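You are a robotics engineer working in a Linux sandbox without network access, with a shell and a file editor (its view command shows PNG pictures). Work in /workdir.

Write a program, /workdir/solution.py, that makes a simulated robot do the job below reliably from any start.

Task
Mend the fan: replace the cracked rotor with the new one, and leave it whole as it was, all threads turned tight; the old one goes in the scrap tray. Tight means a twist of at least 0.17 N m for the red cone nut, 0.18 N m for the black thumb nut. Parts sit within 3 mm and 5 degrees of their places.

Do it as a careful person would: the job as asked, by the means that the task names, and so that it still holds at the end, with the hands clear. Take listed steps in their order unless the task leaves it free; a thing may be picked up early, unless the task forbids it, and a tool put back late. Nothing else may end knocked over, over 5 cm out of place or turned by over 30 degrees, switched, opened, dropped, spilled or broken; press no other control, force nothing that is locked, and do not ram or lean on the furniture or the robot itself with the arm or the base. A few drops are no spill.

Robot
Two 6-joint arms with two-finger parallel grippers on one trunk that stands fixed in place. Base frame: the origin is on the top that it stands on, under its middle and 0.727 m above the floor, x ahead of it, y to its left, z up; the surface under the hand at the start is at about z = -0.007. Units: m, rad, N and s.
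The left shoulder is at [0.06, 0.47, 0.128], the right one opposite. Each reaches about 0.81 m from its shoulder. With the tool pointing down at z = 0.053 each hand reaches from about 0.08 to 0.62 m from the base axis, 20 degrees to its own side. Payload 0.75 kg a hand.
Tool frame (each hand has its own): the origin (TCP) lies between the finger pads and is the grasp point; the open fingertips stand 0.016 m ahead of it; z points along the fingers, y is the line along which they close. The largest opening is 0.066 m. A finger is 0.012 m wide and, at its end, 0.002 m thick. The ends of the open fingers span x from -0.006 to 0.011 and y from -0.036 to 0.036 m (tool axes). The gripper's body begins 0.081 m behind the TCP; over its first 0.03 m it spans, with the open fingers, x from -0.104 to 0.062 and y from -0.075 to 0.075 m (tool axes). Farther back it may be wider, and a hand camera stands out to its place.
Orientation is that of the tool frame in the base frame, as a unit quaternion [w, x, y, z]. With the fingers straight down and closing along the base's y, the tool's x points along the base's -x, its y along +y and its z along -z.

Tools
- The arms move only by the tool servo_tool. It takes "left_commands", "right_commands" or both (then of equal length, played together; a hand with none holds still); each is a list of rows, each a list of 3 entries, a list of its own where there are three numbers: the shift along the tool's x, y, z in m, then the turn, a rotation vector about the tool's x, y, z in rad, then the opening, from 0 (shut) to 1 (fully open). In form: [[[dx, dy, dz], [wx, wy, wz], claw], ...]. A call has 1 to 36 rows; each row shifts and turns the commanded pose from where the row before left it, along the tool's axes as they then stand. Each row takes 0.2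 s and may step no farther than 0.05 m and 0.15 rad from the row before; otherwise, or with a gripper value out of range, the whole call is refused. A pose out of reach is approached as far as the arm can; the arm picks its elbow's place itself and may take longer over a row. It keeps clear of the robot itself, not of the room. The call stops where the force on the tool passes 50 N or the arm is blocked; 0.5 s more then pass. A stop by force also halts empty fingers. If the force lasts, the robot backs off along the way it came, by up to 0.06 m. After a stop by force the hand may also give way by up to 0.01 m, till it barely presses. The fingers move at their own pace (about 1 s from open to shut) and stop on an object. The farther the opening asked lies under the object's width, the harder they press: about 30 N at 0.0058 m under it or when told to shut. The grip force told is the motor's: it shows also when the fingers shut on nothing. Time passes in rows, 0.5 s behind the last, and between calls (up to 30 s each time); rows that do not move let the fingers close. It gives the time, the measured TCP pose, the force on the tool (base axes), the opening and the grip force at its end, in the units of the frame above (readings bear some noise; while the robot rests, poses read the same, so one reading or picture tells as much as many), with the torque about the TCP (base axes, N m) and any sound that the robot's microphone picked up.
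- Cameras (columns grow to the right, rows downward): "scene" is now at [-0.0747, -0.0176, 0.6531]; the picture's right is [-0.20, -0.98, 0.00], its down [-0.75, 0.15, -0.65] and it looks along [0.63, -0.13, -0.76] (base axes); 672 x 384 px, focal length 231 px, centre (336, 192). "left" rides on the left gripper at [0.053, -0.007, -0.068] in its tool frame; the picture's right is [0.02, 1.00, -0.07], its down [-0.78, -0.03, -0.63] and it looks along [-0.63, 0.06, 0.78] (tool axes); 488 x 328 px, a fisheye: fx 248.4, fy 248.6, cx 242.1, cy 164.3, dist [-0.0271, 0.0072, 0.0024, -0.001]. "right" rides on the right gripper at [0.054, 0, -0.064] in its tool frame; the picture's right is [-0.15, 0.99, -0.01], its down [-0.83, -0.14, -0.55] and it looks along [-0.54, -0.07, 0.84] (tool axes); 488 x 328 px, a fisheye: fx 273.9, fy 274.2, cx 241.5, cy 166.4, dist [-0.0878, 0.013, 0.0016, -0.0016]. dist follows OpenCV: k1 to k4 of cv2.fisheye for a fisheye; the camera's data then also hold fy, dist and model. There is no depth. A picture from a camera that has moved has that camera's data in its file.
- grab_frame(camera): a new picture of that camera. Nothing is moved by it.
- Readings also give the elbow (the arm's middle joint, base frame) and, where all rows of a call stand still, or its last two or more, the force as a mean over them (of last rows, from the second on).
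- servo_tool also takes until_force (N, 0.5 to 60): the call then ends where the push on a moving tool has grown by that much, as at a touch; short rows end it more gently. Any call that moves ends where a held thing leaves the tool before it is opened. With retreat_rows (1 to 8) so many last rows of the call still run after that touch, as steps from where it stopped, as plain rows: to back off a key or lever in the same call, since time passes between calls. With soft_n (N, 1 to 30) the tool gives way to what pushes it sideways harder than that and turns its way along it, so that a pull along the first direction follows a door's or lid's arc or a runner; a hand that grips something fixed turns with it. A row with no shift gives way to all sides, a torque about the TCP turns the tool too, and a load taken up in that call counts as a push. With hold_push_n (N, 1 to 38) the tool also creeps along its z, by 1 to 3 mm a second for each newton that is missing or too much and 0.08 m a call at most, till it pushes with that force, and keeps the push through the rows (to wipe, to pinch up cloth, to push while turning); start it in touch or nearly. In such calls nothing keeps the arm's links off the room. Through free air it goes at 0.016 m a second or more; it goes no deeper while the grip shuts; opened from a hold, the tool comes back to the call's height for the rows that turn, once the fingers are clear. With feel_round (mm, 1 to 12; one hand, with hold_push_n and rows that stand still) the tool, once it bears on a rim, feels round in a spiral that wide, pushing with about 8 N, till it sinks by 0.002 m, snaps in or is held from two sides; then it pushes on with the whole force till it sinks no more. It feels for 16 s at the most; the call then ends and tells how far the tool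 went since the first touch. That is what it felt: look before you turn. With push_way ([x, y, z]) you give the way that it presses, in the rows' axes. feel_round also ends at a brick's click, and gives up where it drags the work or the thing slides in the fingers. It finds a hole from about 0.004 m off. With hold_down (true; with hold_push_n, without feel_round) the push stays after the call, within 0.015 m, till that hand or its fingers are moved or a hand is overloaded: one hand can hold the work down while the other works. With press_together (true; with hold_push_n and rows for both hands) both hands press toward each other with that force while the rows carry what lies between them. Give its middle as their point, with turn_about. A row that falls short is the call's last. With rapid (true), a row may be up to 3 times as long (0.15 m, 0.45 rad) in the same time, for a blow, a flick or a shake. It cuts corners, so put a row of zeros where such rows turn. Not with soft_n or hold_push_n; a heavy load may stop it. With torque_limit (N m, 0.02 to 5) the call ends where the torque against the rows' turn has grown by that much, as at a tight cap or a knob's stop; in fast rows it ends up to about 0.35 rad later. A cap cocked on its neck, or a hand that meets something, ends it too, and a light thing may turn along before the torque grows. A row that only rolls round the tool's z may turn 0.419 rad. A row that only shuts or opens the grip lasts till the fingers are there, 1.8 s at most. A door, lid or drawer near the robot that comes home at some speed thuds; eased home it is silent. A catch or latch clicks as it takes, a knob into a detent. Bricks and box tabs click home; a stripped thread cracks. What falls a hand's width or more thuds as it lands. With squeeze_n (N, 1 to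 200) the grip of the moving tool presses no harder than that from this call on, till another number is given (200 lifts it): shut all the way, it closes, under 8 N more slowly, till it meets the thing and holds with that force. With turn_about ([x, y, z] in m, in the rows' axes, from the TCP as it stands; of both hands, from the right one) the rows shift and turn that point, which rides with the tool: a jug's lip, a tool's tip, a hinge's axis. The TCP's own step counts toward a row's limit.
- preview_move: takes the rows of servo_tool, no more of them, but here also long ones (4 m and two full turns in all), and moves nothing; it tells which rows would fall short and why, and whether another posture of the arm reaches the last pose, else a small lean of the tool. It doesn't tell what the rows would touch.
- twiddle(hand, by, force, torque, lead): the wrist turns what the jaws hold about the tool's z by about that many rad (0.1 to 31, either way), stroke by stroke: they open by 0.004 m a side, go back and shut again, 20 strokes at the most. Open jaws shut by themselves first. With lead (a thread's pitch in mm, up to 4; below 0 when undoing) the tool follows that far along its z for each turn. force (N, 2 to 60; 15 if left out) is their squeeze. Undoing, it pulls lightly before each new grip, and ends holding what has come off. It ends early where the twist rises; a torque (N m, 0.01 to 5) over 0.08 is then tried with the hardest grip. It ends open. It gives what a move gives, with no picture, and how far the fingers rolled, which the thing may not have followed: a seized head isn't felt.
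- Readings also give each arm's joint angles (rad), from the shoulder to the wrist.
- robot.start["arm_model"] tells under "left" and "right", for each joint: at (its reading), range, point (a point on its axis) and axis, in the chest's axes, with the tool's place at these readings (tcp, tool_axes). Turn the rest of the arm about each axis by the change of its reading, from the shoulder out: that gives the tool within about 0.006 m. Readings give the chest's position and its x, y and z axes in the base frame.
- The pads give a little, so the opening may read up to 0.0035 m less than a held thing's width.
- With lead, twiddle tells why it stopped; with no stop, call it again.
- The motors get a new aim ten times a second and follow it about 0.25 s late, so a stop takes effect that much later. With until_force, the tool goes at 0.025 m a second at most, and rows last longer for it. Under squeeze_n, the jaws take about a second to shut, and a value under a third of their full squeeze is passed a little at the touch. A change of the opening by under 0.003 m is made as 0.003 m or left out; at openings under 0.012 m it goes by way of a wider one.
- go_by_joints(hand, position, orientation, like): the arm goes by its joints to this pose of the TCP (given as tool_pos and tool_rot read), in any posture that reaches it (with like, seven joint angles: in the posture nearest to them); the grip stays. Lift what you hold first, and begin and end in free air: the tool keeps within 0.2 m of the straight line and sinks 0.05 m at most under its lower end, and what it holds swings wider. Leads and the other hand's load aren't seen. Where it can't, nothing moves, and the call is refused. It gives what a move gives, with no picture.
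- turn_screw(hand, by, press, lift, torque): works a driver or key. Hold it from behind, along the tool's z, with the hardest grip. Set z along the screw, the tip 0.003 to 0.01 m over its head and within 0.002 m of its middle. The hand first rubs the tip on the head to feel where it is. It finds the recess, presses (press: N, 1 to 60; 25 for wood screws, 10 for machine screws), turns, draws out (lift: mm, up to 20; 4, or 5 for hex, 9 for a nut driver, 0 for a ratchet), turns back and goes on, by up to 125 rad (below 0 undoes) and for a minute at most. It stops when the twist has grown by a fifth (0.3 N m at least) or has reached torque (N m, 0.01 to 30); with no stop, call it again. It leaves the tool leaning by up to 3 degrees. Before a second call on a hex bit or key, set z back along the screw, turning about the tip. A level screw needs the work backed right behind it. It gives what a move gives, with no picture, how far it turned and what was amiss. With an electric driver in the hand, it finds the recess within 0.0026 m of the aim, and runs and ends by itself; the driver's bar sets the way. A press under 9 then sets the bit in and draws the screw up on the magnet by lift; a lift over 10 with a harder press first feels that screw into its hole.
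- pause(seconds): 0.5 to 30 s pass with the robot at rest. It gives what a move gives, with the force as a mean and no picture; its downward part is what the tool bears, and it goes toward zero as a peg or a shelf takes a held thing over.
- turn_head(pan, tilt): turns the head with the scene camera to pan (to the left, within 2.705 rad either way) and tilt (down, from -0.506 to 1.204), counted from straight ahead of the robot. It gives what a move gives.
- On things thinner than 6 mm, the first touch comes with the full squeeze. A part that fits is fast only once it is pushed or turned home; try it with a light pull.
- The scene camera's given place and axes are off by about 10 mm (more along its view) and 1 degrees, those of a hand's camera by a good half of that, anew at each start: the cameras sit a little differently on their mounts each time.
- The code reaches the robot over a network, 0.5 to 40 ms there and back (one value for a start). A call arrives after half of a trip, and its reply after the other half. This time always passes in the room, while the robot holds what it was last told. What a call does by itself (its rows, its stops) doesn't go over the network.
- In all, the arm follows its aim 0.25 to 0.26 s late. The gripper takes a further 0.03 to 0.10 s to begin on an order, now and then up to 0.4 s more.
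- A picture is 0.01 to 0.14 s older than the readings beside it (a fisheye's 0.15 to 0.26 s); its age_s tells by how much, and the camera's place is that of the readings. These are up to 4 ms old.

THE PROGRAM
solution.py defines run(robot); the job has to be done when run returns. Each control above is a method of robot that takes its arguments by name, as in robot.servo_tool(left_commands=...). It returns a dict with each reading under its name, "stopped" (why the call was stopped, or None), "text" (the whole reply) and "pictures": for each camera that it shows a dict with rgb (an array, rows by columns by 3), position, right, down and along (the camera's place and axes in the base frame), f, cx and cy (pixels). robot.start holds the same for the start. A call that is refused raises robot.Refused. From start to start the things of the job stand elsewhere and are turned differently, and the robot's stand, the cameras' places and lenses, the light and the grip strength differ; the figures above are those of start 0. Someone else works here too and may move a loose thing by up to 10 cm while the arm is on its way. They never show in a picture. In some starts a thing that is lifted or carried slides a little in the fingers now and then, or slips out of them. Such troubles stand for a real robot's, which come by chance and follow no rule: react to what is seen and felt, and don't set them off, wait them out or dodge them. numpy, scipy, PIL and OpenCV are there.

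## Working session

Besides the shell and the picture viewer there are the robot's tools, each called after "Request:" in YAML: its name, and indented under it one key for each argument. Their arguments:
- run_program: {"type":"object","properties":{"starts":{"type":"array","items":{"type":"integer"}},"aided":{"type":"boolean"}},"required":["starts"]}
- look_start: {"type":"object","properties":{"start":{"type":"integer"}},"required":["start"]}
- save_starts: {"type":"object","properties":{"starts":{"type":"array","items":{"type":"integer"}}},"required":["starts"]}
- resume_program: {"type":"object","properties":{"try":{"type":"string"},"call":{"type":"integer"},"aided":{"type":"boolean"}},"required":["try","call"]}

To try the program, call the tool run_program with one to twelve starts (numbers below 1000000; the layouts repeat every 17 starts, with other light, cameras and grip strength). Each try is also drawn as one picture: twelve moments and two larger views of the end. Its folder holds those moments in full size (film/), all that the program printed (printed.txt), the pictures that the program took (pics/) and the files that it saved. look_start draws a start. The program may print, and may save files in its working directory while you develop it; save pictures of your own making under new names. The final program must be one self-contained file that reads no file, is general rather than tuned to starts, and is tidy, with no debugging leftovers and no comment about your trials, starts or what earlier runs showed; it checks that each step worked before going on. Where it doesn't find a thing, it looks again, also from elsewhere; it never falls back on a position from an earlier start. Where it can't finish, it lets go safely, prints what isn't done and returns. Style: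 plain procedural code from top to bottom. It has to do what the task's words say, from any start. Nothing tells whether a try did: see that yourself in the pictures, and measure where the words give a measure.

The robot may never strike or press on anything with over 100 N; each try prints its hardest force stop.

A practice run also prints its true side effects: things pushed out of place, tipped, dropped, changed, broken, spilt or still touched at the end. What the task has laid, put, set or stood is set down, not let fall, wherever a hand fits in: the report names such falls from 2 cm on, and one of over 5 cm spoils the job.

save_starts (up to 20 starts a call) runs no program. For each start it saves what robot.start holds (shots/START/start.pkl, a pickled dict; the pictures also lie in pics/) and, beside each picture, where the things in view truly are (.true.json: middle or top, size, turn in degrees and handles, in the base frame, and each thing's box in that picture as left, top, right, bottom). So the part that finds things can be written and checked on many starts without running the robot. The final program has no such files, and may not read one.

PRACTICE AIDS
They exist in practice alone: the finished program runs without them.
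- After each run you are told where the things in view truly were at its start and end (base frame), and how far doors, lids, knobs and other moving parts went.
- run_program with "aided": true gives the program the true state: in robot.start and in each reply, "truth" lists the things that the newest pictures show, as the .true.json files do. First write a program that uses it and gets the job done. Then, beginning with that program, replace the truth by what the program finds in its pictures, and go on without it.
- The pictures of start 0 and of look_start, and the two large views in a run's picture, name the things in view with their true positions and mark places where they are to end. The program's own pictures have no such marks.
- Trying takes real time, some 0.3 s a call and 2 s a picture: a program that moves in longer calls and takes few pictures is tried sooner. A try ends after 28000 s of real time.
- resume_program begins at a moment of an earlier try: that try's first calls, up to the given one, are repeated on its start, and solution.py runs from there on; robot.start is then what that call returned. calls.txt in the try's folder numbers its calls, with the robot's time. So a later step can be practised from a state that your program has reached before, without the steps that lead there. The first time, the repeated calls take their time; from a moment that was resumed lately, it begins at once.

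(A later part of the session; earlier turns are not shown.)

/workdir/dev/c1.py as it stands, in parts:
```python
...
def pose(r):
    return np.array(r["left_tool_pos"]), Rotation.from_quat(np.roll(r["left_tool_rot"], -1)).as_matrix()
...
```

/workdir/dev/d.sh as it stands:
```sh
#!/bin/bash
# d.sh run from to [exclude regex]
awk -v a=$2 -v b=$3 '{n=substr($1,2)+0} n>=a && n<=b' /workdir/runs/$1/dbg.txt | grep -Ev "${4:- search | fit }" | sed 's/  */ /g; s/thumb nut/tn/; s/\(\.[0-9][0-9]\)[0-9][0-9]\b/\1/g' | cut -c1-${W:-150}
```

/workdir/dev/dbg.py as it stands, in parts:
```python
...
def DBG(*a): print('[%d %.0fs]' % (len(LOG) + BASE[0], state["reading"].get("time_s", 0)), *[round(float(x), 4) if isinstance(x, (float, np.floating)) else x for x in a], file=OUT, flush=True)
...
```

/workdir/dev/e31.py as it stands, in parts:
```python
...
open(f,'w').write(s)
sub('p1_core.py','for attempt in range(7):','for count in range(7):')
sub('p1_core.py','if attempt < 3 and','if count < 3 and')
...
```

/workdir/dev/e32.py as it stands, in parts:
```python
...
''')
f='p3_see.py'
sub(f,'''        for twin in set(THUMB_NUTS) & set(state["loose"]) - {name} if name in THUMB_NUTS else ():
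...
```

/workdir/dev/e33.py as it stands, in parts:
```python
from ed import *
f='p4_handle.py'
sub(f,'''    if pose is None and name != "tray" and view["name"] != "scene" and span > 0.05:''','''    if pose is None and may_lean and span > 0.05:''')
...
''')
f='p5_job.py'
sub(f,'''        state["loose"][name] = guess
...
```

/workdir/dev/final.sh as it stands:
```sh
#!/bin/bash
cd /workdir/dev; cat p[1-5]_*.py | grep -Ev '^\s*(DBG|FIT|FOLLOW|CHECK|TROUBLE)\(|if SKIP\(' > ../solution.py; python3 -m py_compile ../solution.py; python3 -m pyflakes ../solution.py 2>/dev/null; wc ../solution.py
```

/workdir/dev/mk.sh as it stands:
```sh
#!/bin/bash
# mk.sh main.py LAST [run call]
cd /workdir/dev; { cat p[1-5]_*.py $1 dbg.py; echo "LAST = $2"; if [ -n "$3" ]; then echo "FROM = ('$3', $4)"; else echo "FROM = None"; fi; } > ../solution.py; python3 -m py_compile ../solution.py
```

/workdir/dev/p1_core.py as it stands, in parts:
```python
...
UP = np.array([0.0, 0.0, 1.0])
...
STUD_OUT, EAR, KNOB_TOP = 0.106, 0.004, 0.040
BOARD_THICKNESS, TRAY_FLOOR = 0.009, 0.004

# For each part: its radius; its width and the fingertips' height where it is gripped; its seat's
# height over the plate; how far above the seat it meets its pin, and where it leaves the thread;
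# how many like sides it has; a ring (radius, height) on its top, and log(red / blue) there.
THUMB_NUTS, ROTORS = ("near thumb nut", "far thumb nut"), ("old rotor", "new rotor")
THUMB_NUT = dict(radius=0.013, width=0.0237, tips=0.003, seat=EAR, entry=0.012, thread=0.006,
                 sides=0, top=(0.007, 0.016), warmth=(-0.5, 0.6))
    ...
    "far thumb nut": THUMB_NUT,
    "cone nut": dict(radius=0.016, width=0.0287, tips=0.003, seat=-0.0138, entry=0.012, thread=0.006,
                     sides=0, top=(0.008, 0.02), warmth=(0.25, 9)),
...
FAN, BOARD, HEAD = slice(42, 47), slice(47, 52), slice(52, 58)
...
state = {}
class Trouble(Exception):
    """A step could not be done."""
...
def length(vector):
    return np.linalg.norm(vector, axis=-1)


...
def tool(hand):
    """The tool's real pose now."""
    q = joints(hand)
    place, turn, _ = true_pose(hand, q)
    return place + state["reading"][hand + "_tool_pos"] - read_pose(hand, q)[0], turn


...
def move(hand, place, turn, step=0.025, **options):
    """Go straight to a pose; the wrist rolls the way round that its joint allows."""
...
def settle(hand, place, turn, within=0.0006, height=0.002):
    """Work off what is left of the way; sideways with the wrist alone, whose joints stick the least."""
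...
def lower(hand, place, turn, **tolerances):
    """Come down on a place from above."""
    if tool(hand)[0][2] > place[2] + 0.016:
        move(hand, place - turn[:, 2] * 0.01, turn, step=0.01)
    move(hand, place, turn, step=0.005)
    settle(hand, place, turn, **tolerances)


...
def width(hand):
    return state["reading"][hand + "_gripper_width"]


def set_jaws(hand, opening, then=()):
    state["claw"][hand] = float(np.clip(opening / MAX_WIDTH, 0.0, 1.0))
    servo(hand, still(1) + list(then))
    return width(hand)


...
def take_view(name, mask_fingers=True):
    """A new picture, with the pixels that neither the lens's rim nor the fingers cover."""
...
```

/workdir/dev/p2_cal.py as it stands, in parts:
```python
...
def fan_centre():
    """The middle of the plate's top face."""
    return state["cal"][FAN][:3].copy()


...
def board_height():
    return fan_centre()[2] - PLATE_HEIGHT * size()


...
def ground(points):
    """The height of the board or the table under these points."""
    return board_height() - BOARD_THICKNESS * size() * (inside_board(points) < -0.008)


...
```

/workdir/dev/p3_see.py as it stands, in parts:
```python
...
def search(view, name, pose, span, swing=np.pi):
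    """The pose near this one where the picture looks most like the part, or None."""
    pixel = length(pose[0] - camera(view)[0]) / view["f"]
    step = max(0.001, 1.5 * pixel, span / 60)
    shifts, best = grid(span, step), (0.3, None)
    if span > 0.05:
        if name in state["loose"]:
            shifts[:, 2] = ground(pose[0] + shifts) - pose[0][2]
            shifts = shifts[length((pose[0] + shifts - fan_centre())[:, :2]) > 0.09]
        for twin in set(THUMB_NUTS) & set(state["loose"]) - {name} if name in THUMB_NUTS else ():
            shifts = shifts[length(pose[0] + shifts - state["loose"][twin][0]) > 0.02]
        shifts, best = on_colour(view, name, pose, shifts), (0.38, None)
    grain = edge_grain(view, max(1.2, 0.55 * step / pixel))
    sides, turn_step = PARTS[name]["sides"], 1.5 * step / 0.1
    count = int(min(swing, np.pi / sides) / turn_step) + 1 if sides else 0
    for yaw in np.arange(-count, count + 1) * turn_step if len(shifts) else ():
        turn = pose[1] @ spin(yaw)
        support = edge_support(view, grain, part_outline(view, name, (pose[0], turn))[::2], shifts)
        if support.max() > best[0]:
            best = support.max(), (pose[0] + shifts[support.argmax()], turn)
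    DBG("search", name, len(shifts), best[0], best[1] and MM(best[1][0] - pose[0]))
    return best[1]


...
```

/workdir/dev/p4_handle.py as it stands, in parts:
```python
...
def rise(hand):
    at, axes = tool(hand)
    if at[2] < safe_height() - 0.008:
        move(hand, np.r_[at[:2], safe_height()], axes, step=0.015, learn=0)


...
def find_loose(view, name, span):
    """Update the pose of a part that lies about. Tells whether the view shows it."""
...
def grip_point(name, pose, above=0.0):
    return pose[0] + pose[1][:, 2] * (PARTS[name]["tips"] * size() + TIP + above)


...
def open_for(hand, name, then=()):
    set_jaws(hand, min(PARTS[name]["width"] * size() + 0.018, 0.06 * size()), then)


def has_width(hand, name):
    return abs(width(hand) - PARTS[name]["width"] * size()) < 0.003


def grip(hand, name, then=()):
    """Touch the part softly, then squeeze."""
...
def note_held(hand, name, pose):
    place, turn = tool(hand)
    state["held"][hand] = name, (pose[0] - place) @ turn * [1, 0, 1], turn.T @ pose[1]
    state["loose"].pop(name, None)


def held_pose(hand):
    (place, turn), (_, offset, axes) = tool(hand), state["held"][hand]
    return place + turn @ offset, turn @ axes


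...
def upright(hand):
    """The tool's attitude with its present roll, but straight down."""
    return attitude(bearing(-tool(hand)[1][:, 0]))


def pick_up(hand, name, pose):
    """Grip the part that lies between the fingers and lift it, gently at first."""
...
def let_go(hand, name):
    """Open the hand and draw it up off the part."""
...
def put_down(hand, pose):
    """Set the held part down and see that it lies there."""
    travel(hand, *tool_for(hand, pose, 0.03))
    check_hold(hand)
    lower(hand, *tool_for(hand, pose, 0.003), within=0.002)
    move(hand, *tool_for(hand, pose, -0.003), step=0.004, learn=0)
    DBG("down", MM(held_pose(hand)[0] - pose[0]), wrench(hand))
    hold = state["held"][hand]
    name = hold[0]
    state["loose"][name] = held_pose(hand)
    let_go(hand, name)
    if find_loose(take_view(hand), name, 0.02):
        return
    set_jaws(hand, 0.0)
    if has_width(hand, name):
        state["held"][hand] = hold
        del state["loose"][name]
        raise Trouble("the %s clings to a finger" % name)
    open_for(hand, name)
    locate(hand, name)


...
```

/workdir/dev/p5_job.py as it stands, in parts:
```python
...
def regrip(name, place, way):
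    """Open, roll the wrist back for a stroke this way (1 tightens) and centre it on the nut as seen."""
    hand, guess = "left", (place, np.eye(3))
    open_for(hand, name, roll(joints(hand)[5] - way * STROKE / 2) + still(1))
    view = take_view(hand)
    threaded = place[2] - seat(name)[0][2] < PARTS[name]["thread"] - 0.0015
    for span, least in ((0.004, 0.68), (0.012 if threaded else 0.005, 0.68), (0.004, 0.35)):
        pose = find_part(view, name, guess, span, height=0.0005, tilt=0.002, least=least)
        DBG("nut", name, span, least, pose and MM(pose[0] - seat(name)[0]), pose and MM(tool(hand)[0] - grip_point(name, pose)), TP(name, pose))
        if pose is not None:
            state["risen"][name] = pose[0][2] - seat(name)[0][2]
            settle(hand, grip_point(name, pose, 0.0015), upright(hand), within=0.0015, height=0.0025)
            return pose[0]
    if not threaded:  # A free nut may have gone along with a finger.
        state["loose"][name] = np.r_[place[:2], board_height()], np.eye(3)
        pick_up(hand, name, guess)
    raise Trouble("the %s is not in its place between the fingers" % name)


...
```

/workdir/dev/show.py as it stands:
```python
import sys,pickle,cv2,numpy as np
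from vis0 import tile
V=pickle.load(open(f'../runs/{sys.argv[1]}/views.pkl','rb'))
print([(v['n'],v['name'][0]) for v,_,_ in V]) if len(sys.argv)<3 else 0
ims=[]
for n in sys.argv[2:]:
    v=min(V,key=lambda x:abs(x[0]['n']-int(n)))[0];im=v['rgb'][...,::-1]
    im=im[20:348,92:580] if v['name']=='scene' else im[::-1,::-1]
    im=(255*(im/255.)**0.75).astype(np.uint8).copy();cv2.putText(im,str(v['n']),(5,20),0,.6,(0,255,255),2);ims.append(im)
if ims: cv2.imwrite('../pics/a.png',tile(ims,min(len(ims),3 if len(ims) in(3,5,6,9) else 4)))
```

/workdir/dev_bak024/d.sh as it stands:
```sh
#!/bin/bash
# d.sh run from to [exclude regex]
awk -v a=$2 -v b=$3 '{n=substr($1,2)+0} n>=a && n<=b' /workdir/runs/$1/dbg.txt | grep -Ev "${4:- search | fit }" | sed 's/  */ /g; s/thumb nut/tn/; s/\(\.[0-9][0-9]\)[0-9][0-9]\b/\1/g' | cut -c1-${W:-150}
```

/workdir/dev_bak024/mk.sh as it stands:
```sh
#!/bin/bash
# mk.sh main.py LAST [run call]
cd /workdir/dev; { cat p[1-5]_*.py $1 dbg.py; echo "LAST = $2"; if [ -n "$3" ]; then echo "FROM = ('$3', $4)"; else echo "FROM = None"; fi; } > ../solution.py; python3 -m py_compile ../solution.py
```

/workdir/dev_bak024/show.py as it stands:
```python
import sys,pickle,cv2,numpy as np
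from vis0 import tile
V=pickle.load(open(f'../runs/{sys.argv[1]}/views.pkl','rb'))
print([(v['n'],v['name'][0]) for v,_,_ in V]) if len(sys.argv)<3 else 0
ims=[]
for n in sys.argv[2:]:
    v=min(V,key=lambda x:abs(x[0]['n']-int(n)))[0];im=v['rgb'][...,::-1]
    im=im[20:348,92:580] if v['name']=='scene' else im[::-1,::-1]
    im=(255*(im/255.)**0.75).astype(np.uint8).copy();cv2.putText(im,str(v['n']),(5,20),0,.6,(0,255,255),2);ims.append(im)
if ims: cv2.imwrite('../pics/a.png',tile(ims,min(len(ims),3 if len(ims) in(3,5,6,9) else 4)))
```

```bash
cd /workdir/dev; cat ed.py; python3 - <<'E'
import re
def sub(p,a,b):
    s=open(p).read(); assert s.count(a)==1,(p,a,s.count(a)); open(p,'w').write(s.replace(a,b))
sub('p1_core.py','width=0.0237, tips=0.003,','width=0.0237, tips=0.0045,')
sub('p1_core.py','width=0.0287, tips=0.003,','width=0.0287, tips=0.0045,')
sub('p5_job.py','settle(hand, grip_point(name, pose, 0.0015), upright(hand), within=0.0015, height=0.0025)',
    'settle(hand, grip_point(name, pose, 0.001), upright(hand), within=0.0015, height=0.002)')
sub('p5_job.py','''        state["loose"][name] = np.r_[place[:2], board_height()], np.eye(3)
        pick_up(hand, name, guess)
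''','''        note_held(hand, name, guess)
        move(hand, tool(hand)[0] + UP * 0.024, upright(hand), step=0.005, learn=0)
        grip(hand, name)
''')
sub('p4_handle.py','''    hold = state["held"][hand]
    name = hold[0]
    state["loose"][name] = held_pose(hand)
    let_go(hand, name)
    if find_loose(take_view(hand), name, 0.02):
        return
    set_jaws(hand, 0.0)
    if has_width(hand, name):
        state["held"][hand] = hold
        del state["loose"][name]
        raise Trouble("the %s clings to a finger" % name)
    open_for(hand, name)
''','''    name, (at, axes) = state["held"][hand][0], tool(hand)
    state["loose"][name] = held_pose(hand)
    let_go(hand, name)
    if find_loose(take_view(hand), name, 0.02):
        return
    set_jaws(hand, 0.0)
    if has_width(hand, name):  # It clings to a finger: strip it off against the ground.
        lower(hand, at, axes, within=0.002)
        open_for(hand, name)
        move(hand, at - UP * 0.005, axes, step=0.003, learn=0)
        set_jaws(hand, width(hand) + 0.01)
        rise(hand)
    open_for(hand, name)
''')
sub('p3_see.py','''            shifts = shifts[length((pose[0] + shifts - fan_centre())[:, :2]) > 0.09]
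''','''            shifts = shifts[length((pose[0] + shifts - fan_centre())[:, :2]) > 0.09]
            shifts = shifts[pose[0][0] + shifts[:, 0] < state["cal"][BOARD][0] + LEAFLET_FOOT]
''')
sub('p1_core.py','''BOARD_THICKNESS, TRAY_FLOOR = 0.009, 0.004
''','''BOARD_THICKNESS, TRAY_FLOOR = 0.009, 0.004

# Nothing is sought farther than this behind the board's middle, where the leaflet shows drawn parts.
LEAFLET_FOOT = 0.21
''')
E
grep -n '"tips"\]' p*.py; cat > t_k.py <<'E'
import pickle,glob,numpy as np,sys
for d in sorted(sum([glob.glob(f'../runs/{a}_*') for a in sys.argv[1:]],[])):
    L=pickle.load(open(d+'/log.pkl','rb'));known=[]
    for i,(n,k,r) in enumerate(L):
        if n=='grab_frame': continue
        H=np.array(r['left_tool_pos'])
        for t in r.get('truth') or []:
            if 'centre' not in t or 'nut' not in t['name']: continue
            c=np.array(t['centre'])
            if c[2]>0.03: continue
            if not any(np.linalg.norm(c-k)<0.0025 for k in known):
                if np.linalg.norm(c-H)>0.06: print(d[8:],i+1,t['name'],c,t['tilt'],known and min(np.linalg.norm(c-k) for k in known).round(4))
            known.append(c)
E
python3 t_k.py 024 025 032 | head -20
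```

```text
def sub(f,a,b,n=1):
    s=open(f).read()
    assert s.count(a)>=1,(f,a)
    assert n==0 or s.count(a)==n,(f,a,s.count(a))
    open(f,'w').write(s.replace(a,b))
def fn(f,name,new):
    import re
    s=open(f).read();i=s.index('def %s('%name);m=re.search(r'\n\n\n',s[i:])
    j=i+m.start() if m else len(s)
    open(f,'w').write(s[:i]+new.strip('\n')+s[j:] if new.strip() else s[:i]+s[j+3:])
p4_handle.py:21:    middle = pixels_of(view, pose[0] + pose[1][:, 2] * PARTS[name]["tips"])
p4_handle.py:111:    return pose[0] + pose[1][:, 2] * (PARTS[name]["tips"] * size() + TIP + above)
p5_job.py:13:    return fan_centre() + UP * (PARTS["hub"]["tips"] * size() + TIP + above) - turn[:, 0] * FINGER_MIDDLE, turn
032_start50 507 black thumb nut [0.248 0.196 0.011] 0 0.061
```

```bash
cd /workdir/dev; ./final.sh; cp ../solution.py old/solution_clean_044.py; cat x0.py; cat > x11.py <<'E'
THUMB_NUT["tips"] = PARTS["cone nut"]["tips"] = 0.0019
E
python3 - <<'E'
from ed import sub
sub('p4_handle.py','''        lower(hand, at, axes, within=0.002)
        open_for(hand, name)
''','''        DBG("TROUBLE clings", name)
        lower(hand, at, axes, within=0.002)
        open_for(hand, name)
''')
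E
./mk.sh x11.py 16
```

```text
 1605  8734 69076 ../solution.py
```

Request:
run_program:
  starts: [58,63,41,19,24,33,47,49,7,2]
  aided: true

```text
start 58: the program ran to its end; ended at 1132 s after 696 calls; force stops 0; side effects: none; picture: runs/044_start58/film.png
truly, at the start (base frame, m): exhaust fan frame middle [0.318, 0.085, 0.05], turned -93.0 degrees; new rotor middle [0.174, -0.156, 0.018], turned 12.0 degrees; wire guard middle [0.318, 0.085, 0.098], turned -93.0 degrees; red cone nut middle [0.318, 0.085, 0.076], turned -93.0 degrees; black thumb nut middle [0.246, 0.165, 0.089], turned -93.0 degrees; black thumb nut middle [0.39, 0.005, 0.089], turned -93.0 degrees; cracked rotor middle [0.318, 0.083, 0.052], turned -93.0 degrees; scrap tray top [0.369, -0.26, 0.011], turned 10.0 degrees; fan repair board middle [0.33, 0.05, 0.003], turned -91.0 degrees; scrap tray middle [0.369, -0.26, 0.018], turned -170.0 degrees; exhaust fan leaflet middle [0.6, 0.06, 0.131], turned -91.0 degrees
truly, at the end (base frame, m): exhaust fan frame middle [0.319, 0.085, 0.05], turned -94.0 degrees; new rotor middle [0.321, 0.083, 0.052], turned -49.0 degrees; wire guard middle [0.32, 0.085, 0.098], turned -94.0 degrees; red cone nut middle [0.319, 0.085, 0.076], turned 73.0 degrees; black thumb nut middle [0.248, 0.166, 0.089], turned -98.0 degrees; black thumb nut middle [0.389, 0.003, 0.089], turned 32.0 degrees; cracked rotor middle [0.373, -0.261, 0.023], turned -58.0 degrees; scrap tray top [0.371, -0.26, 0.011], turned 10.0 degrees; scrap tray middle [0.371, -0.26, 0.018], turned -170.0 degrees; fan repair board middle [0.331, 0.05, 0.003], turned -91.0 degrees; small teal t-shirt middle [0.139, -0.709, 0.034], its own corners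 (two of the hem, then the upper outer ends) [[0.064, -0.704, 0.0], [0.13, -0.701, 0.0], [0.191, -0.798, 0.0], [0.082, -0.623, 0.0]], the middle of its top edge [0.229, -0.73, 0.0], 21% lying open
The cone nut is tight, at 0.39 N m.
The far thumb nut is tight, at 0.33 N m.
The near thumb nut is tight, at 0.34 N m.
The fan has its new rotor, its nuts are tight, and the old rotor is in the scrap tray.

start 63: the program ran to its end; ended at 1158 s after 682 calls; force stops 0; side effects: none; picture: runs/044_start63/film.png
truly, at the start (base frame, m): exhaust fan frame middle [0.297, 0.098, 0.046], turned -72.0 degrees; new rotor middle [0.243, -0.144, 0.014], turned 166.0 degrees; wire guard middle [0.297, 0.098, 0.094], turned -72.0 degrees; red cone nut middle [0.297, 0.098, 0.072], turned -72.0 degrees; black thumb nut middle [0.197, 0.149, 0.086], turned -72.0 degrees; black thumb nut middle [0.396, 0.048, 0.086], turned -72.0 degrees; cracked rotor middle [0.298, 0.096, 0.047], turned -72.0 degrees; scrap tray top [0.429, -0.327, 0.005], turned -84.0 degrees; fan repair board middle [0.338, -0.015, -0.003], turned -84.0 degrees; exhaust fan leaflet middle [0.628, -0.045, 0.124], turned -87.0 degrees; scrap tray middle [0.429, -0.327, 0.013], turned 96.0 degrees
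truly, at the end (base frame, m): exhaust fan frame middle [0.302, 0.1, 0.046], turned -70.0 degrees; new rotor middle [0.3, 0.102, 0.047], turned 124.0 degrees; wire guard middle [0.302, 0.101, 0.094], turned -70.0 degrees; red cone nut middle [0.302, 0.1, 0.072], turned -168.0 degrees; black thumb nut middle [0.201, 0.147, 0.086], turned -172.0 degrees; black thumb nut middle [0.403, 0.054, 0.086], turned -174.0 degrees; cracked rotor middle [0.433, -0.329, 0.018], turned -66.0 degrees; scrap tray top [0.43, -0.326, 0.005], turned -84.0 degrees; scrap tray middle [0.43, -0.326, 0.013], turned 96.0 degrees; fan repair board middle [0.34, -0.015, -0.003], turned -84.0 degrees
The cone nut is tight, at 0.41 N m.
The far thumb nut is tight, at 0.30 N m.
The near thumb nut is tight, at 0.34 N m.
The fan has its new rotor, its nuts are tight, and the old rotor is in the scrap tray.

start 41: the program ran to its end; ended at 1107 s after 662 calls; force stops 0; side effects: none; picture: runs/044_start41/film.png
truly, at the start (base frame, m): exhaust fan frame middle [0.318, 0.085, 0.05], turned -93.0 degrees; new rotor middle [0.174, -0.156, 0.018], turned 12.0 degrees; wire guard middle [0.318, 0.085, 0.098], turned -93.0 degrees; red cone nut middle [0.318, 0.085, 0.076], turned -93.0 degrees; black thumb nut middle [0.246, 0.165, 0.089], turned -93.0 degrees; black thumb nut middle [0.39, 0.005, 0.089], turned -93.0 degrees; cracked rotor middle [0.318, 0.083, 0.052], turned -93.0 degrees; scrap tray top [0.369, -0.26, 0.011], turned 10.0 degrees; fan repair board middle [0.33, 0.05, 0.003], turned -91.0 degrees; scrap tray middle [0.369, -0.26, 0.018], turned -170.0 degrees; exhaust fan leaflet middle [0.6, 0.06, 0.131], turned -91.0 degrees
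truly, at the end (base frame, m): exhaust fan frame middle [0.319, 0.087, 0.05], turned -92.0 degrees; new rotor middle [0.321, 0.086, 0.052], turned -46.0 degrees; wire guard middle [0.318, 0.087, 0.098], turned -92.0 degrees; red cone nut middle [0.319, 0.087, 0.076], turned 99.0 degrees; black thumb nut middle [0.245, 0.166, 0.089], turned 94.0 degrees; black thumb nut middle [0.392, 0.009, 0.089], turned 101.0 degrees; cracked rotor middle [0.372, -0.262, 0.023], turned -62.0 degrees; scrap tray top [0.37, -0.259, 0.011], turned 10.0 degrees; scrap tray middle [0.37, -0.259, 0.018], turned -170.0 degrees; fan repair board middle [0.331, 0.051, 0.003], turned -91.0 degrees; small teal t-shirt middle [0.139, -0.709, 0.034], its own corners (two of the hem, then the upper outer ends) [[0.064, -0.704, 0.0], [0.13, -0.701, 0.0], [0.191, -0.798, 0.0], [0.082, -0.623, 0.0]], the middle of its top edge [0.229, -0.73, 0.0], 21% lying open
The cone nut is tight, at 0.53 N m.
The far thumb nut is tight, at 0.31 N m.
The near thumb nut is tight, at 0.31 N m.
The fan has its new rotor, its nuts are tight, and the old rotor is in the scrap tray.

start 19: the program ran to its end; ended at 1188 s after 698 calls; force stops 0; side effects: none; picture: runs/044_start19/film.png
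truly, at the start (base frame, m): exhaust fan frame middle [0.306, 0.044, 0.051], turned -48.0 degrees; new rotor middle [0.187, -0.164, 0.02], turned -65.0 degrees; wire guard middle [0.306, 0.044, 0.099], turned -48.0 degrees; red cone nut middle [0.306, 0.044, 0.077], turned -48.0 degrees; black thumb nut middle [0.197, 0.049, 0.091], turned -48.0 degrees; black thumb nut middle [0.414, 0.038, 0.091], turned -48.0 degrees; cracked rotor middle [0.308, 0.042, 0.053], turned -48.0 degrees; scrap tray top [0.361, -0.328, 0.012], turned -92.0 degrees; fan repair board middle [0.311, -0.002, 0.003], turned -92.0 degrees; scrap tray middle [0.361, -0.328, 0.019], turned 88.0 degrees; exhaust fan leaflet middle [0.591, -0.017, 0.123], turned -93.0 degrees
truly, at the end (base frame, m): exhaust fan frame middle [0.305, 0.041, 0.051], turned -46.0 degrees; new rotor middle [0.305, 0.038, 0.053], turned -82.0 degrees; wire guard middle [0.305, 0.041, 0.099], turned -46.0 degrees; red cone nut middle [0.305, 0.041, 0.077], turned 91.0 degrees; black thumb nut middle [0.196, 0.044, 0.091], turned -152.0 degrees; black thumb nut middle [0.414, 0.038, 0.091], turned -167.0 degrees; cracked rotor middle [0.367, -0.336, 0.024], turned -76.0 degrees; scrap tray top [0.362, -0.328, 0.012], turned -92.0 degrees; scrap tray middle [0.362, -0.328, 0.019], turned 88.0 degrees; fan repair board middle [0.311, -0.002, 0.003], turned -92.0 degrees
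The cone nut is tight, at 0.39 N m.
The far thumb nut is tight, at 0.31 N m.
The near thumb nut is tight, at 0.32 N m.
The fan has its new rotor, its nuts are tight, and the old rotor is in the scrap tray.

start 24: the program ran to its end; ended at 1085 s after 656 calls; force stops 0; side effects: none; picture: runs/044_start24/film.png
truly, at the start (base frame, m): exhaust fan frame middle [0.318, 0.085, 0.05], turned -93.0 degrees; new rotor middle [0.174, -0.156, 0.018], turned 12.0 degrees; wire guard middle [0.318, 0.085, 0.098], turned -93.0 degrees; red cone nut middle [0.318, 0.085, 0.076], turned -93.0 degrees; black thumb nut middle [0.246, 0.165, 0.089], turned -93.0 degrees; black thumb nut middle [0.39, 0.005, 0.089], turned -93.0 degrees; cracked rotor middle [0.318, 0.083, 0.052], turned -93.0 degrees; scrap tray top [0.369, -0.26, 0.011], turned 10.0 degrees; fan repair board middle [0.33, 0.05, 0.003], turned -91.0 degrees; scrap tray middle [0.369, -0.26, 0.018], turned -170.0 degrees; exhaust fan leaflet middle [0.6, 0.06, 0.131], turned -91.0 degrees
truly, at the end (base frame, m): exhaust fan frame middle [0.322, 0.085, 0.05], turned -94.0 degrees; new rotor middle [0.324, 0.083, 0.052], turned -49.0 degrees; wire guard middle [0.321, 0.085, 0.098], turned -94.0 degrees; red cone nut middle [0.322, 0.085, 0.076], turned 88.0 degrees; black thumb nut middle [0.251, 0.166, 0.089], turned 58.0 degrees; black thumb nut middle [0.393, 0.003, 0.089], turned 93.0 degrees; cracked rotor middle [0.372, -0.262, 0.023], turned -62.0 degrees; scrap tray top [0.371, -0.259, 0.011], turned 10.0 degrees; scrap tray middle [0.371, -0.259, 0.018], turned -170.0 degrees; fan repair board middle [0.331, 0.05, 0.003], turned -91.0 degrees; small teal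 t-shirt middle [0.139, -0.709, 0.034], its own corners (two of the hem, then the upper outer ends) [[0.064, -0.704, 0.0], [0.13, -0.701, 0.0], [0.191, -0.798, 0.0], [0.082, -0.623, 0.0]], the middle of its top edge [0.229, -0.73, 0.0], 21% lying open
The cone nut is tight, at 0.60 N m.
The far thumb nut is tight, at 0.32 N m.
The near thumb nut is tight, at 0.33 N m.
The fan has its new rotor, its nuts are tight, and the old rotor is in the scrap tray.

start 33: the program ran to its end; ended at 1128 s after 678 calls; force stops 0; side effects: none; picture: runs/044_start33/film.png
truly, at the start (base frame, m): exhaust fan frame middle [0.283, 0.143, 0.044], turned -73.0 degrees; new rotor middle [0.257, -0.086, 0.015], turned 96.0 degrees; wire guard middle [0.283, 0.143, 0.089], turned -73.0 degrees; red cone nut middle [0.283, 0.143, 0.068], turned -73.0 degrees; black thumb nut middle [0.193, 0.191, 0.081], turned -73.0 degrees; black thumb nut middle [0.373, 0.094, 0.081], turned -73.0 degrees; cracked rotor middle [0.284, 0.14, 0.046], turned -73.0 degrees; scrap tray top [0.358, -0.317, 0.007], turned -94.0 degrees; fan repair board middle [0.304, -0.002, -0.001], turned -90.0 degrees; exhaust fan leaflet middle [0.581, 0.152, 0.12], turned -91.0 degrees; scrap tray middle [0.358, -0.317, 0.014], turned 86.0 degrees
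truly, at the end (base frame, m): exhaust fan frame middle [0.286, 0.14, 0.044], turned -71.0 degrees; new rotor middle [0.288, 0.142, 0.046], turned 46.0 degrees; wire guard middle [0.286, 0.14, 0.089], turned -71.0 degrees; red cone nut middle [0.286, 0.14, 0.068], turned -148.0 degrees; black thumb nut middle [0.194, 0.185, 0.081], turned -164.0 degrees; black thumb nut middle [0.378, 0.095, 0.081], turned -172.0 degrees; cracked rotor middle [0.359, -0.317, 0.019], turned -75.0 degrees; scrap tray top [0.359, -0.317, 0.007], turned -94.0 degrees; scrap tray middle [0.359, -0.317, 0.014], turned 86.0 degrees; exhaust fan leaflet middle [0.581, 0.152, 0.12], turned -91.0 degrees; fan repair board middle [0.305, -0.002, -0.001], turned -90.0 degrees; small teal t-shirt middle [0.122, -0.704, 0.029], its own corners (two of the hem, then the upper outer ends) [[0.048, -0.698, -0.004], [0.113, -0.696, -0.004], [0.173, -0.794, -0.004], [0.067, -0.617, -0.004]], the middle of its top edge [0.212, -0.727, -0.004], 21% lying open
The cone nut is tight, at 0.39 N m.
The far thumb nut is tight, at 0.35 N m.
The near thumb nut is tight, at 0.31 N m.
The fan has its new rotor, its nuts are tight, and the old rotor is in the scrap tray.

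start 47: the program ran to its end; ended at 1147 s after 666 calls; force stops 0; side effects: none; picture: runs/044_start47/film.png
truly, at the start (base frame, m): exhaust fan frame middle [0.341, 0.023, 0.044], turned -102.0 degrees; new rotor middle [0.256, -0.15, 0.011], turned -105.0 degrees; wire guard middle [0.341, 0.023, 0.093], turned -102.0 degrees; red cone nut middle [0.341, 0.023, 0.07], turned -102.0 degrees; black thumb nut middle [0.281, 0.118, 0.085], turned -102.0 degrees; black thumb nut middle [0.402, -0.072, 0.085], turned -102.0 degrees; cracked rotor middle [0.341, 0.02, 0.045], turned -102.0 degrees; scrap tray top [0.365, -0.302, 0.003], turned -49.0 degrees; scrap tray middle [0.365, -0.302, 0.01], turned 131.0 degrees; fan repair board middle [0.298, 0.012, -0.006], turned -93.0 degrees; exhaust fan leaflet middle [0.579, 0.053, 0.115], turned -93.0 degrees
truly, at the end (base frame, m): exhaust fan frame middle [0.339, 0.025, 0.044], turned -104.0 degrees; new rotor middle [0.336, 0.026, 0.045], turned 154.0 degrees; wire guard middle [0.339, 0.024, 0.093], turned -104.0 degrees; red cone nut middle [0.339, 0.025, 0.07], turned 45.0 degrees; black thumb nut middle [0.282, 0.122, 0.085], turned 39.0 degrees; black thumb nut middle [0.396, -0.071, 0.085], turned 39.0 degrees; cracked rotor middle [0.369, -0.303, 0.016], turned -31.0 degrees; scrap tray top [0.366, -0.302, 0.003], turned -49.0 degrees; scrap tray middle [0.366, -0.302, 0.01], turned 131.0 degrees; fan repair board middle [0.298, 0.013, -0.006], turned -93.0 degrees
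The cone nut is tight, at 0.37 N m.
The far thumb nut is tight, at 0.32 N m.
The near thumb nut is tight, at 0.32 N m.
The fan has its new rotor, its nuts are tight, and the old rotor is in the scrap tray.

start 49: the program ran to its end; ended at 1299 s after 778 calls; force stops 0; side effects: none; picture: runs/044_start49/film.png
truly, at the start (base frame, m): exhaust fan frame middle [0.301, 0.127, 0.051], turned -143.0 degrees; new rotor middle [0.235, -0.123, 0.018], turned -22.0 degrees; wire guard middle [0.301, 0.127, 0.101], turned -143.0 degrees; red cone nut middle [0.301, 0.127, 0.078], turned -143.0 degrees; black thumb nut middle [0.317, 0.24, 0.092], turned -143.0 degrees; black thumb nut middle [0.285, 0.014, 0.092], turned -143.0 degrees; cracked rotor middle [0.299, 0.125, 0.052], turned -143.0 degrees; scrap tray top [0.384, -0.258, 0.009], turned 90.0 degrees; fan repair board middle [0.328, 0.014, 0.001], turned -90.0 degrees; scrap tray middle [0.384, -0.258, 0.017], turned -90.0 degrees; exhaust fan leaflet middle [0.599, 0.038, 0.128], turned -89.0 degrees
truly, at the end (base frame, m): exhaust fan frame middle [0.298, 0.126, 0.051], turned -145.0 degrees; new rotor middle [0.297, 0.129, 0.052], turned 79.0 degrees; wire guard middle [0.299, 0.126, 0.101], turned -145.0 degrees; red cone nut middle [0.298, 0.126, 0.078], turned -142.0 degrees; black thumb nut middle [0.317, 0.238, 0.092], turned -72.0 degrees; black thumb nut middle [0.278, 0.013, 0.092], turned -59.0 degrees; cracked rotor middle [0.382, -0.257, 0.022], turned 145.0 degrees; scrap tray top [0.385, -0.258, 0.009], turned 90.0 degrees; scrap tray middle [0.385, -0.258, 0.017], turned -90.0 degrees; fan repair board middle [0.329, 0.015, 0.001], turned -90.0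 degrees; small teal t-shirt middle [0.169, -0.748, 0.031], its own corners (two of the hem, then the upper outer ends) [[0.095, -0.747, -0.002], [0.16, -0.741, -0.002], [0.226, -0.835, -0.003], [0.109, -0.665, -0.003]], the middle of its top edge [0.26, -0.765, -0.002], 21% lying open
380 putting the old rotor in the scrap tray : the old rotor is not in the tray
The cone nut is tight, at 0.51 N m.
The far thumb nut is tight, at 0.32 N m.
The near thumb nut is tight, at 0.31 N m.
The fan has its new rotor, its nuts are tight, and the old rotor is in the scrap tray.

start 7: the program ran to its end; ended at 1097 s after 673 calls; force stops 0; side effects: none; picture: runs/044_start7/film.png
truly, at the start (base frame, m): exhaust fan frame middle [0.318, 0.085, 0.05], turned -93.0 degrees; new rotor middle [0.174, -0.156, 0.018], turned 12.0 degrees; wire guard middle [0.318, 0.085, 0.098], turned -93.0 degrees; red cone nut middle [0.318, 0.085, 0.076], turned -93.0 degrees; black thumb nut middle [0.246, 0.165, 0.089], turned -93.0 degrees; black thumb nut middle [0.39, 0.005, 0.089], turned -93.0 degrees; cracked rotor middle [0.318, 0.083, 0.052], turned -93.0 degrees; scrap tray top [0.369, -0.26, 0.011], turned 10.0 degrees; scrap tray middle [0.369, -0.26, 0.018], turned -170.0 degrees; fan repair board middle [0.33, 0.05, 0.003], turned -91.0 degrees; exhaust fan leaflet middle [0.6, 0.06, 0.131], turned -91.0 degrees
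truly, at the end (base frame, m): exhaust fan frame middle [0.318, 0.086, 0.05], turned -96.0 degrees; new rotor middle [0.317, 0.082, 0.052], turned -114.0 degrees; wire guard middle [0.318, 0.085, 0.098], turned -96.0 degrees; red cone nut middle [0.318, 0.086, 0.076], turned 83.0 degrees; black thumb nut middle [0.251, 0.169, 0.089], turned 99.0 degrees; black thumb nut middle [0.386, 0.002, 0.089], turned 93.0 degrees; cracked rotor middle [0.372, -0.262, 0.023], turned -62.0 degrees; scrap tray top [0.37, -0.26, 0.011], turned 10.0 degrees; scrap tray middle [0.37, -0.26, 0.018], turned -170.0 degrees; fan repair board middle [0.33, 0.05, 0.003], turned -91.0 degrees; small teal t-shirt middle [0.139, -0.709, 0.034], its own corners (two of the hem, then the upper outer ends) [[0.064, -0.704, 0.0], [0.13, -0.701, 0.0], [0.191, -0.798, 0.0], [0.082, -0.623, 0.0]], the middle of its top edge [0.229, -0.73, 0.0], 21% lying open
The cone nut is tight, at 0.35 N m.
The far thumb nut is tight, at 0.26 N m.
The near thumb nut is tight, at 0.30 N m.
The fan has its new rotor, its nuts are tight, and the old rotor is in the scrap tray.

start 2: the program ran to its end; ended at 1172 s after 695 calls; force stops 0; side effects: none; picture: runs/044_start2/film.png
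truly, at the start (base frame, m): exhaust fan frame middle [0.306, 0.044, 0.051], turned -48.0 degrees; new rotor middle [0.187, -0.164, 0.02], turned -65.0 degrees; wire guard middle [0.306, 0.044, 0.099], turned -48.0 degrees; red cone nut middle [0.306, 0.044, 0.077], turned -48.0 degrees; black thumb nut middle [0.197, 0.049, 0.091], turned -48.0 degrees; black thumb nut middle [0.414, 0.038, 0.091], turned -48.0 degrees; cracked rotor middle [0.308, 0.042, 0.053], turned -48.0 degrees; scrap tray top [0.361, -0.328, 0.012], turned -92.0 degrees; fan repair board middle [0.311, -0.002, 0.003], turned -92.0 degrees; scrap tray middle [0.361, -0.328, 0.019], turned 88.0 degrees; exhaust fan leaflet middle [0.591, -0.017, 0.123], turned -93.0 degrees
truly, at the end (base frame, m): exhaust fan frame middle [0.305, 0.038, 0.051], turned -46.0 degrees; new rotor middle [0.306, 0.035, 0.053], turned -73.0 degrees; wire guard middle [0.305, 0.037, 0.099], turned -47.0 degrees; red cone nut middle [0.305, 0.038, 0.077], turned -141.0 degrees; black thumb nut middle [0.196, 0.041, 0.091], turned -147.0 degrees; black thumb nut middle [0.414, 0.035, 0.091], turned -150.0 degrees; cracked rotor middle [0.363, -0.329, 0.024], turned -73.0 degrees; scrap tray top [0.361, -0.328, 0.012], turned -92.0 degrees; scrap tray middle [0.361, -0.328, 0.019], turned 88.0 degrees; fan repair board middle [0.311, -0.002, 0.003], turned -92.0 degrees
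315 putting the old rotor in the scrap tray : the right arm was stopped: stopped in row 7 (right hand): the held thing left the tool; the commanded pose is 
The cone nut is tight, at 0.35 N m.
The far thumb nut is tight, at 0.30 N m.
The near thumb nut is tight, at 0.31 N m.
The fan has its new rotor, its nuts are tight, and the old rotor is in the scrap tray.
```

```bash
cd /workdir/dev; python3 t_c.py 044; python3 t_m.py 044; python3 t_k.py 044; W=190 ./d.sh 044_start49 335 430 | grep -v " grip\| pull" | head -50; python3 - <<'E'
import glob,re,numpy as np,collections
D=[]
for d in sorted(glob.glob('../runs/044_*')):
    first=False
    for l in open(d+'/dbg.txt'):
        if ' pull ' in l: first=True
        m=re.match(r'\[(\d+) \d+s\] hold (.*?) \d [\d.]+ \[(.*?)\] was \[(.*?)\] \[(.*?)\]',l)
        if m:
            if first and 'nut' in m[2]: D.append(float(m[3].split()[2])-16)
            first=False
print(np.sort(D).round(1))
E
```

```text
044_start2 195 black thu 9 nut [ 1.  0. -3.] 6.0 tilt 1 0 hand [-1.  1. -0.] w 0.0244 0.0244 G 30.7 F [ 0. -0.  0.] dz 14
044_start2 568 black thu 15 nut [-2.  3.  0.] 1.0 tilt 0 0 hand [-4. -3.  2.] w 0.0242 0.0244 G 30.5 F [-2.  2.  0.] dz 12
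044_start24 132 black thu 1 nut [7. 4. 0.] 2.0 tilt 0 0 hand [ 0. -0.  0.] w 0.0239 0.0241 G 29.9 F [ 1. -1.  7.] dz 12
044_start24 182 black thu 9 nut [ 0.  0. -1.] -9.0 tilt 0 0 hand [-1.  2. -0.] w 0.0243 0.0241 G 32.0 F [ 4. -4.  1.] dz 16
044_start24 249 red cone  16 nut [-3.  1. -2.] 1.0 tilt 1 0 hand [ 2.  1. -0.] w 0.0292 0.0292 G 31.3 F [-1.  0.  0.] dz 10
044_start24 589 black thu 15 nut [ 1.  7. -1.] 21.0 tilt 0 0 hand [-2.  1.  0.] w 0.024 0.0241 G 31.3 F [0. 2. 0.] dz 13
044_start33 570 black thu 15 nut [ 3. -3.  0.] -2.0 tilt 0 0 hand [4. 0. 1.] w 0.0226 0.0229 G 30.6 F [ 1. -1. -0.] dz 13
044_start41 113 black thu 16 nut [ 0.  0. -2.] 10.0 tilt 1 0 hand [ 0.  1. -0.] w 0.0243 0.024 G 30.9 F [ 1. -4. -0.] dz 16
044_start49 235 black thu 1 nut [7. 5. 0.] 0.0 tilt 1 1 hand [ 1. -1.  0.] w 0.0254 0.0256 G 29.1 F [-0.  2.  6.] dz 12
044_start49 242 black thu 1 nut [7. 5. 0.] 2.0 tilt 0 0 hand [ 0. -0.  0.] w 0.0254 0.0256 G 30.3 F [-0.  1.  2.] dz 12
044_start49 282 red cone  16 nut [0. 0. 0.] -26.0 tilt 0 0 hand [3. 2. 1.] w 0.0309 0.0309 G 28.6 F [ 1. -2. -2.] dz 12
044_start49 293 red cone  16 nut [0. 0. 0.] -9.0 tilt 0 0 hand [2. 0. 0.] w 0.0313 0.0311 G 29.7 F [-1. -0.  2.] dz 12
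044_start49 299 red cone  16 nut [0. 0. 0.] -28.0 tilt 0 0 hand [2. 0. 0.] w 0.0315 0.0312 G 29.6 F [-2.  3. -6.] dz 12
044_start49 308 red cone  16 nut [-3. -1.  0.] -35.0 tilt 0 0 hand [2. 2. 0.] w 0.0313 0.0313 G 28.9 F [-3.  2. -4.] dz 13
044_start49 698 black thu 15 nut [-1. -5.  0.] 19.0 tilt 0 0 hand [ 2. -1.  0.] w 0.0254 0.0256 G 28.5 F [ 1.  0. -0.] dz 16
044_start49 704 black thu 15 nut [-1. -8.  0.] 55.0 tilt 0 0 hand [-1. -2.  0.] w 0.0258 0.0256 G 28.6 F [-0. -3.  0.] dz 15
044_start58 106 black thu 16 nut [0. 0. 0.] -173.0 tilt 0 0 hand [-1.  1.  1.] w 0.024 0.024 G 31.1 F [ 1. -4.  0.] dz 14
044_start58 217 black thu 1 nut [-6. -6.  1.] -1.0 tilt 1 1 hand [ 0. -0. -0.] w 0.024 0.024 G 31.1 F [-1.  2.  5.] dz 12
044_start58 274 red cone  16 nut [-1.  0. -1.] -13.0 tilt 0 0 hand [ 1.  1. -0.] w 0.0291 0.0288 G 30.8 F [-2.  2. -0.] dz 9
044_start58 279 red cone  16 nut [-2.  1. -1.] -12.0 tilt 1 0 hand [3. 0. 0.] w 0.0291 0.029 G 31.8 F [-3.  4. -5.] dz 10
044_start58 634 black thu 15 nut [ 0.  6. -1.] -2.0 tilt 0 0 hand [-2. -1. -0.] w 0.0243 0.024 G 30.9 F [-0.  1. -0.] dz 14
044_start63 617 black thu 15 nut [-1.  3.  0.] 3.0 tilt 0 0 hand [-2.  1. -0.] w 0.0252 0.0248 G 31.0 F [-2.  3. -0.] dz 10
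044_start63 623 black thu 15 nut [0. 5. 0.] 36.0 tilt 0 0 hand [-2. -0. -0.] w 0.0248 0.0248 G 31.0 F [ 0. -2.  0.] dz 9
Counter({'black thumb nut': 347, 'red cone nut': 172})
044_start33 404 red cone nut [0.201 0.362 0.014] [0.197 0.298 0.014]
044_start49 480 wire guard [0.368 0.258 0.026] [0.367 0.289 0.026]
044_start33 404 red cone nut [0.197 0.298 0.014] 0 0.0364
044_start58 516 black thumb nut [0.287 0.237 0.015] 0 0.0713
[338 555s] loose cone nut 338 [227.7 364.6 3.2] -1.9 [-0.06 0.16] ([0.228, 0.359, 0.017], 136.0, 0)
[338 555s] CHECK putting the old rotor in the scrap tray
[343 564s] loose tray 343 [ 391.6 -266.5 5. ] -0.1 [-0.33 0.206 ] ([0.384, -0.258, 0.017], -90.0, 0)
[347 570s] track 347 False [1. 0.91 1. 0. ] 0.94 49.0 1.0 [-2.4 0.3 0. 23.6 0.9] [-0.2 0. 0.6] ([0.295, 0.019, 0.051], 156.0, 0)
[350 575s] settle 1 [ 0.9 0.4 -0.4] [-6.6 2.4 3.4]
[359 587s] hold old rotor 0 0.83 [ 4.5 -0. 29.8] was [ 4.7 0. 30.2] [-0.42 0.06] ([0.385, -0.273, 0.06], 145.0, 0)
[361 588s] hold old rotor 0 0.73 [ 4.5 -0. 29.8] was [ 4.5 -0. 29.8] [-0.42 0.10] ([0.382, -0.272, 0.052], 144.0, 0)
[368 597s] settle 5 [0.5 0.4 3.5] [ 4. 6.5 -0.2]
[369 599s] down [2.4 2.1 5.8] F[0.6, 3.6, 15.2] T0.25
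[373 602s] loose old rotor 373 None None None ([0.377, -0.27, 0.028], 145.0, 8)
[378 611s] loose old rotor 378 [ 387.1 -267.3 13.9] 8.8 [0.67 8.40] ([0.377, -0.27, 0.028], 145.0, 8)
[380 613s] loose tray 380 [ 391.8 -252.5 4.4] -0.6 [-0.31 0.09] ([0.385, -0.259, 0.017], -90.0, 0)
[380 613s] TROUBLE putting the old rotor in the scrap tray the old rotor is not in the tray
[385 618s] CHECK putting the old rotor in the scrap tray
[388 621s] loose tray 388 [ 391.6 -252.6 4.3] -0.7 [-0.29 0.12] ([0.385, -0.259, 0.017], -90.0, 0)
[391 624s] loose old rotor 391 [ 386.6 -268.7 13.7] 8.6 [0.76 8.58] ([0.377, -0.27, 0.028], 145.0, 8)
[394 628s] loose old rotor 394 [ 386.4 -267.1 14.6] 9.5 [1.00 8.58] ([0.377, -0.27, 0.028], 145.0, 8)
[397 632s] settle 1 [0.6 0.3 0. ] [-10. -0.3 -5.7]
[405 642s] hold old rotor 0 0.837 [ 3.9 -0.1 30.4] was [ 3.9 -0. 30.6] [-0.27 0.54] ([0.38, -0.258, 0.056], 145.0, 0)
[407 643s] hold old rotor 0 0.79 [ 3.9 -0.1 30.4] was [ 3.9 -0.1 30.4] [-0.24 0.66] ([0.381, -0.258, 0.05], 145.0, 0)
[409 646s] settle 0 [-0.9 -1.1 -1.3] [ 3.3 -1. -2.1]
[410 647s] down [ 0.1 -0. 0.3] F[-2.3, -1.1, 0.6] T0.02
[414 651s] loose old rotor 414 [ 391.1 -252.7 8.4] 3.4 [-0.06 0.24] ([0.382, -0.258, 0.022], 145.0, 0)
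[417 657s] loose tray 417 [ 391.6 -252.5 4.4] -0.7 [-0.27 0.13] ([0.385, -0.259, 0.017], -90.0, 0)
[417 657s] CHECK fitting the new rotor
[420 661s] loose new rotor 420 [ 103.3 -116.7 -4.2] -9.3 [ 0.02 -0.13] ([0.101, -0.12, 0.009], 29.0, 0)
[423 665s] loose new rotor 423 [ 102.9 -117. -4.2] -9.2 [-0.09 -0.027 ] ([0.101, -0.12, 0.009], 29.0, 0)
[426 670s] settle 1 [-0.3 0.7 0.6] [-0.4 -2.3 5.5]
[0.8 0.8 0.9 1.  1.  1.2 1.2 1.2 1.4 1.4 1.5 1.5 1.6 1.6 1.7 1.7 1.7 1.8
 1.8 1.8 1.9 1.9 1.9 1.9 2.1 2.1 2.2 2.2 2.2 2.2 2.2 2.2 2.3 2.3 2.3 2.4
 2.4 2.4 2.4 2.5 2.6 2.6 2.7 2.7 2.8 2.8 2.8 2.9 2.9 3.  3.  3.  3.  3.1
 3.2 3.3 3.4 3.7 3.8 5.6]
```

```bash
cd /workdir/dev; for a in "044_start24 130 150" "044_start49 233 256" "044_start58 215 236"; do echo $a; W=150 ./d.sh $a | grep -v " grip\| pull\|settle\|track"; done; grep "loose tray" ../runs/044_start49/dbg.txt | head -3; python3 - <<'E'
import glob,re,numpy as np
for d in sorted(glob.glob('../runs/025_*')+glob.glob('../runs/032_*')+glob.glob('../runs/044_*')):
    P=[]
    for l in open(d+'/dbg.txt'):
        m=re.match(r'\[(\d+) \d+s\] loose tray \d+ \[(.*?)\]',l)
        if m: P.append(np.array([float(x) for x in m[2].split()])[:2])
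    print(d[8:11],d[17:],*[(p-P[-1]).round() for p in P[:-1]],end=' | ')
E
python3 show.py 044_start49 343 359 380
```

```text
044_start24 130 150
[131 228s] down [ 0.3 -0.9 -0.6] F[1.2, -0.9, 7.1] T0.01
[135 231s] loose near tn 135 [223.3 217.6 9.7] -0.2 [0.02 0.06] ([0.226, 0.219, 0.015], 21.0, 0)
[135 231s] CHECK taking off the far tn
[144 245s] nut far tn 0.004 0.68 [ 0.9 -0.9 0.1] [ 1.6 -2. 2.1] ([0.404, 0.061, 0.089], -24.0, 0)
[149 255s] nut far tn 0.004 0.68 [ 2.2 -1.4 1.1] [-0.8 1.9 3.8] ([0.405, 0.06, 0.09], -63.0, 0)
044_start49 233 256
[234 393s] down [ 0.3 0.2 -1.1] F[-0.1, 2.2, 6.1] T0.14
[238 396s] loose far tn 238 None None None ([0.234, 0.29, 0.048], -168.0, 0)
[239 397s] TROUBLE clings far tn
[248 409s] loose far tn 248 [233.8 295.2 4.7] -0.5 [-0.11 -0.01] ([0.233, 0.289, 0.014], -167.0, 0)
[248 409s] CHECK taking off the guard
044_start58 215 236
[216 360s] down [ 0.5 -1.4 -0.5] F[-1.3, 2.3, 4.9] T0.00
[220 364s] loose far tn 220 [209.8 268.4 8.2] -0.0 [-0.20 0.20] ([0.214, 0.269, 0.015], 19.0, 0)
[220 364s] CHECK taking off the guard
[234 385s] hold guard 0 0.74 [ 3.9 -0.1 43.1] was [ 3.1 -0. 42.9] [-0.23 -0.05] ([0.374, 0.281, 0.057], 14.0, 0)
[45 63s] loose tray 23 [ 388.3 -257.2    7.1] 0.7 [-0.5497  0.0086] ([0.384, -0.258, 0.017], -90.0, 0)
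[343 564s] loose tray 343 [ 391.6 -266.5    5. ] -0.1 [-0.3363  0.206 ] ([0.384, -0.258, 0.017], -90.0, 0)
[380 613s] loose tray 380 [ 391.8 -252.5    4.4] -0.6 [-0.3158  0.0931] ([0.385, -0.259, 0.017], -90.0, 0)
025 26 [-1.  3.] [-0. -0.] | 025 29 [  0. -13.] [ 0. -0.] | 025 32 [-3. -3.] [1. 2.] | 025 33 [ -1. -13.] [ 0. -0.] | 025 34 [-2.  5.] [0. 0.] | 025 35 [ -1. -11.] [-0. -0.] | 025 36 [ -0. -14.] [-0.  0.] | 025 37 [-7. -9.] [-0.  0.] | 025 38 [-0.  6.] [3. 1.] | 025 39 | 025 40 [0. 3.] [0. 0.] | 025 41 | 032 39 [-7. -9.] [-3. -2.] | 032 41 [-0.  3.] [0. 0.] | 032 42 [ -8. -16.] [-3. -0.] | 032 43 [-4.  2.] [-2.  0.] | 032 44 [-1. -6.] [0. 0.] | 032 45 [1. 6.] [1. 1.] | 032 46 [-4.  4.] [1. 0.] | 032 47 [-0.  1.] [-1. -0.] | 032 48 [2. 5.] [ 0. -0.] | 032 49 [-2. -5.] [ -0. -13.] | 032 50 [-2.  0.] | 032 51 [-2.  1.] [0. 0.] | 044 19 [-0.  0.] | 044 2 [ -2. -13.] [-1.  0.] [-2.  0.] | 044 24 [-2. -3.] [-0. -0.] | 044 33 [ -1. -14.] [-0.  0.] | 044 41 [-0.  2.] [-0.  0.] | 044 47 [0. 2.] [ 1. -0.] | 044 49 [-3. -5.] [  0. -14.] [0. 0.] [ 0. -0.] | 044 58 [-8.  8.] [-0. -0.] | 044 63 [-2.  3.] [0. 0.] | 044 7 [-2.  5.] [-0.  0.] | 
```

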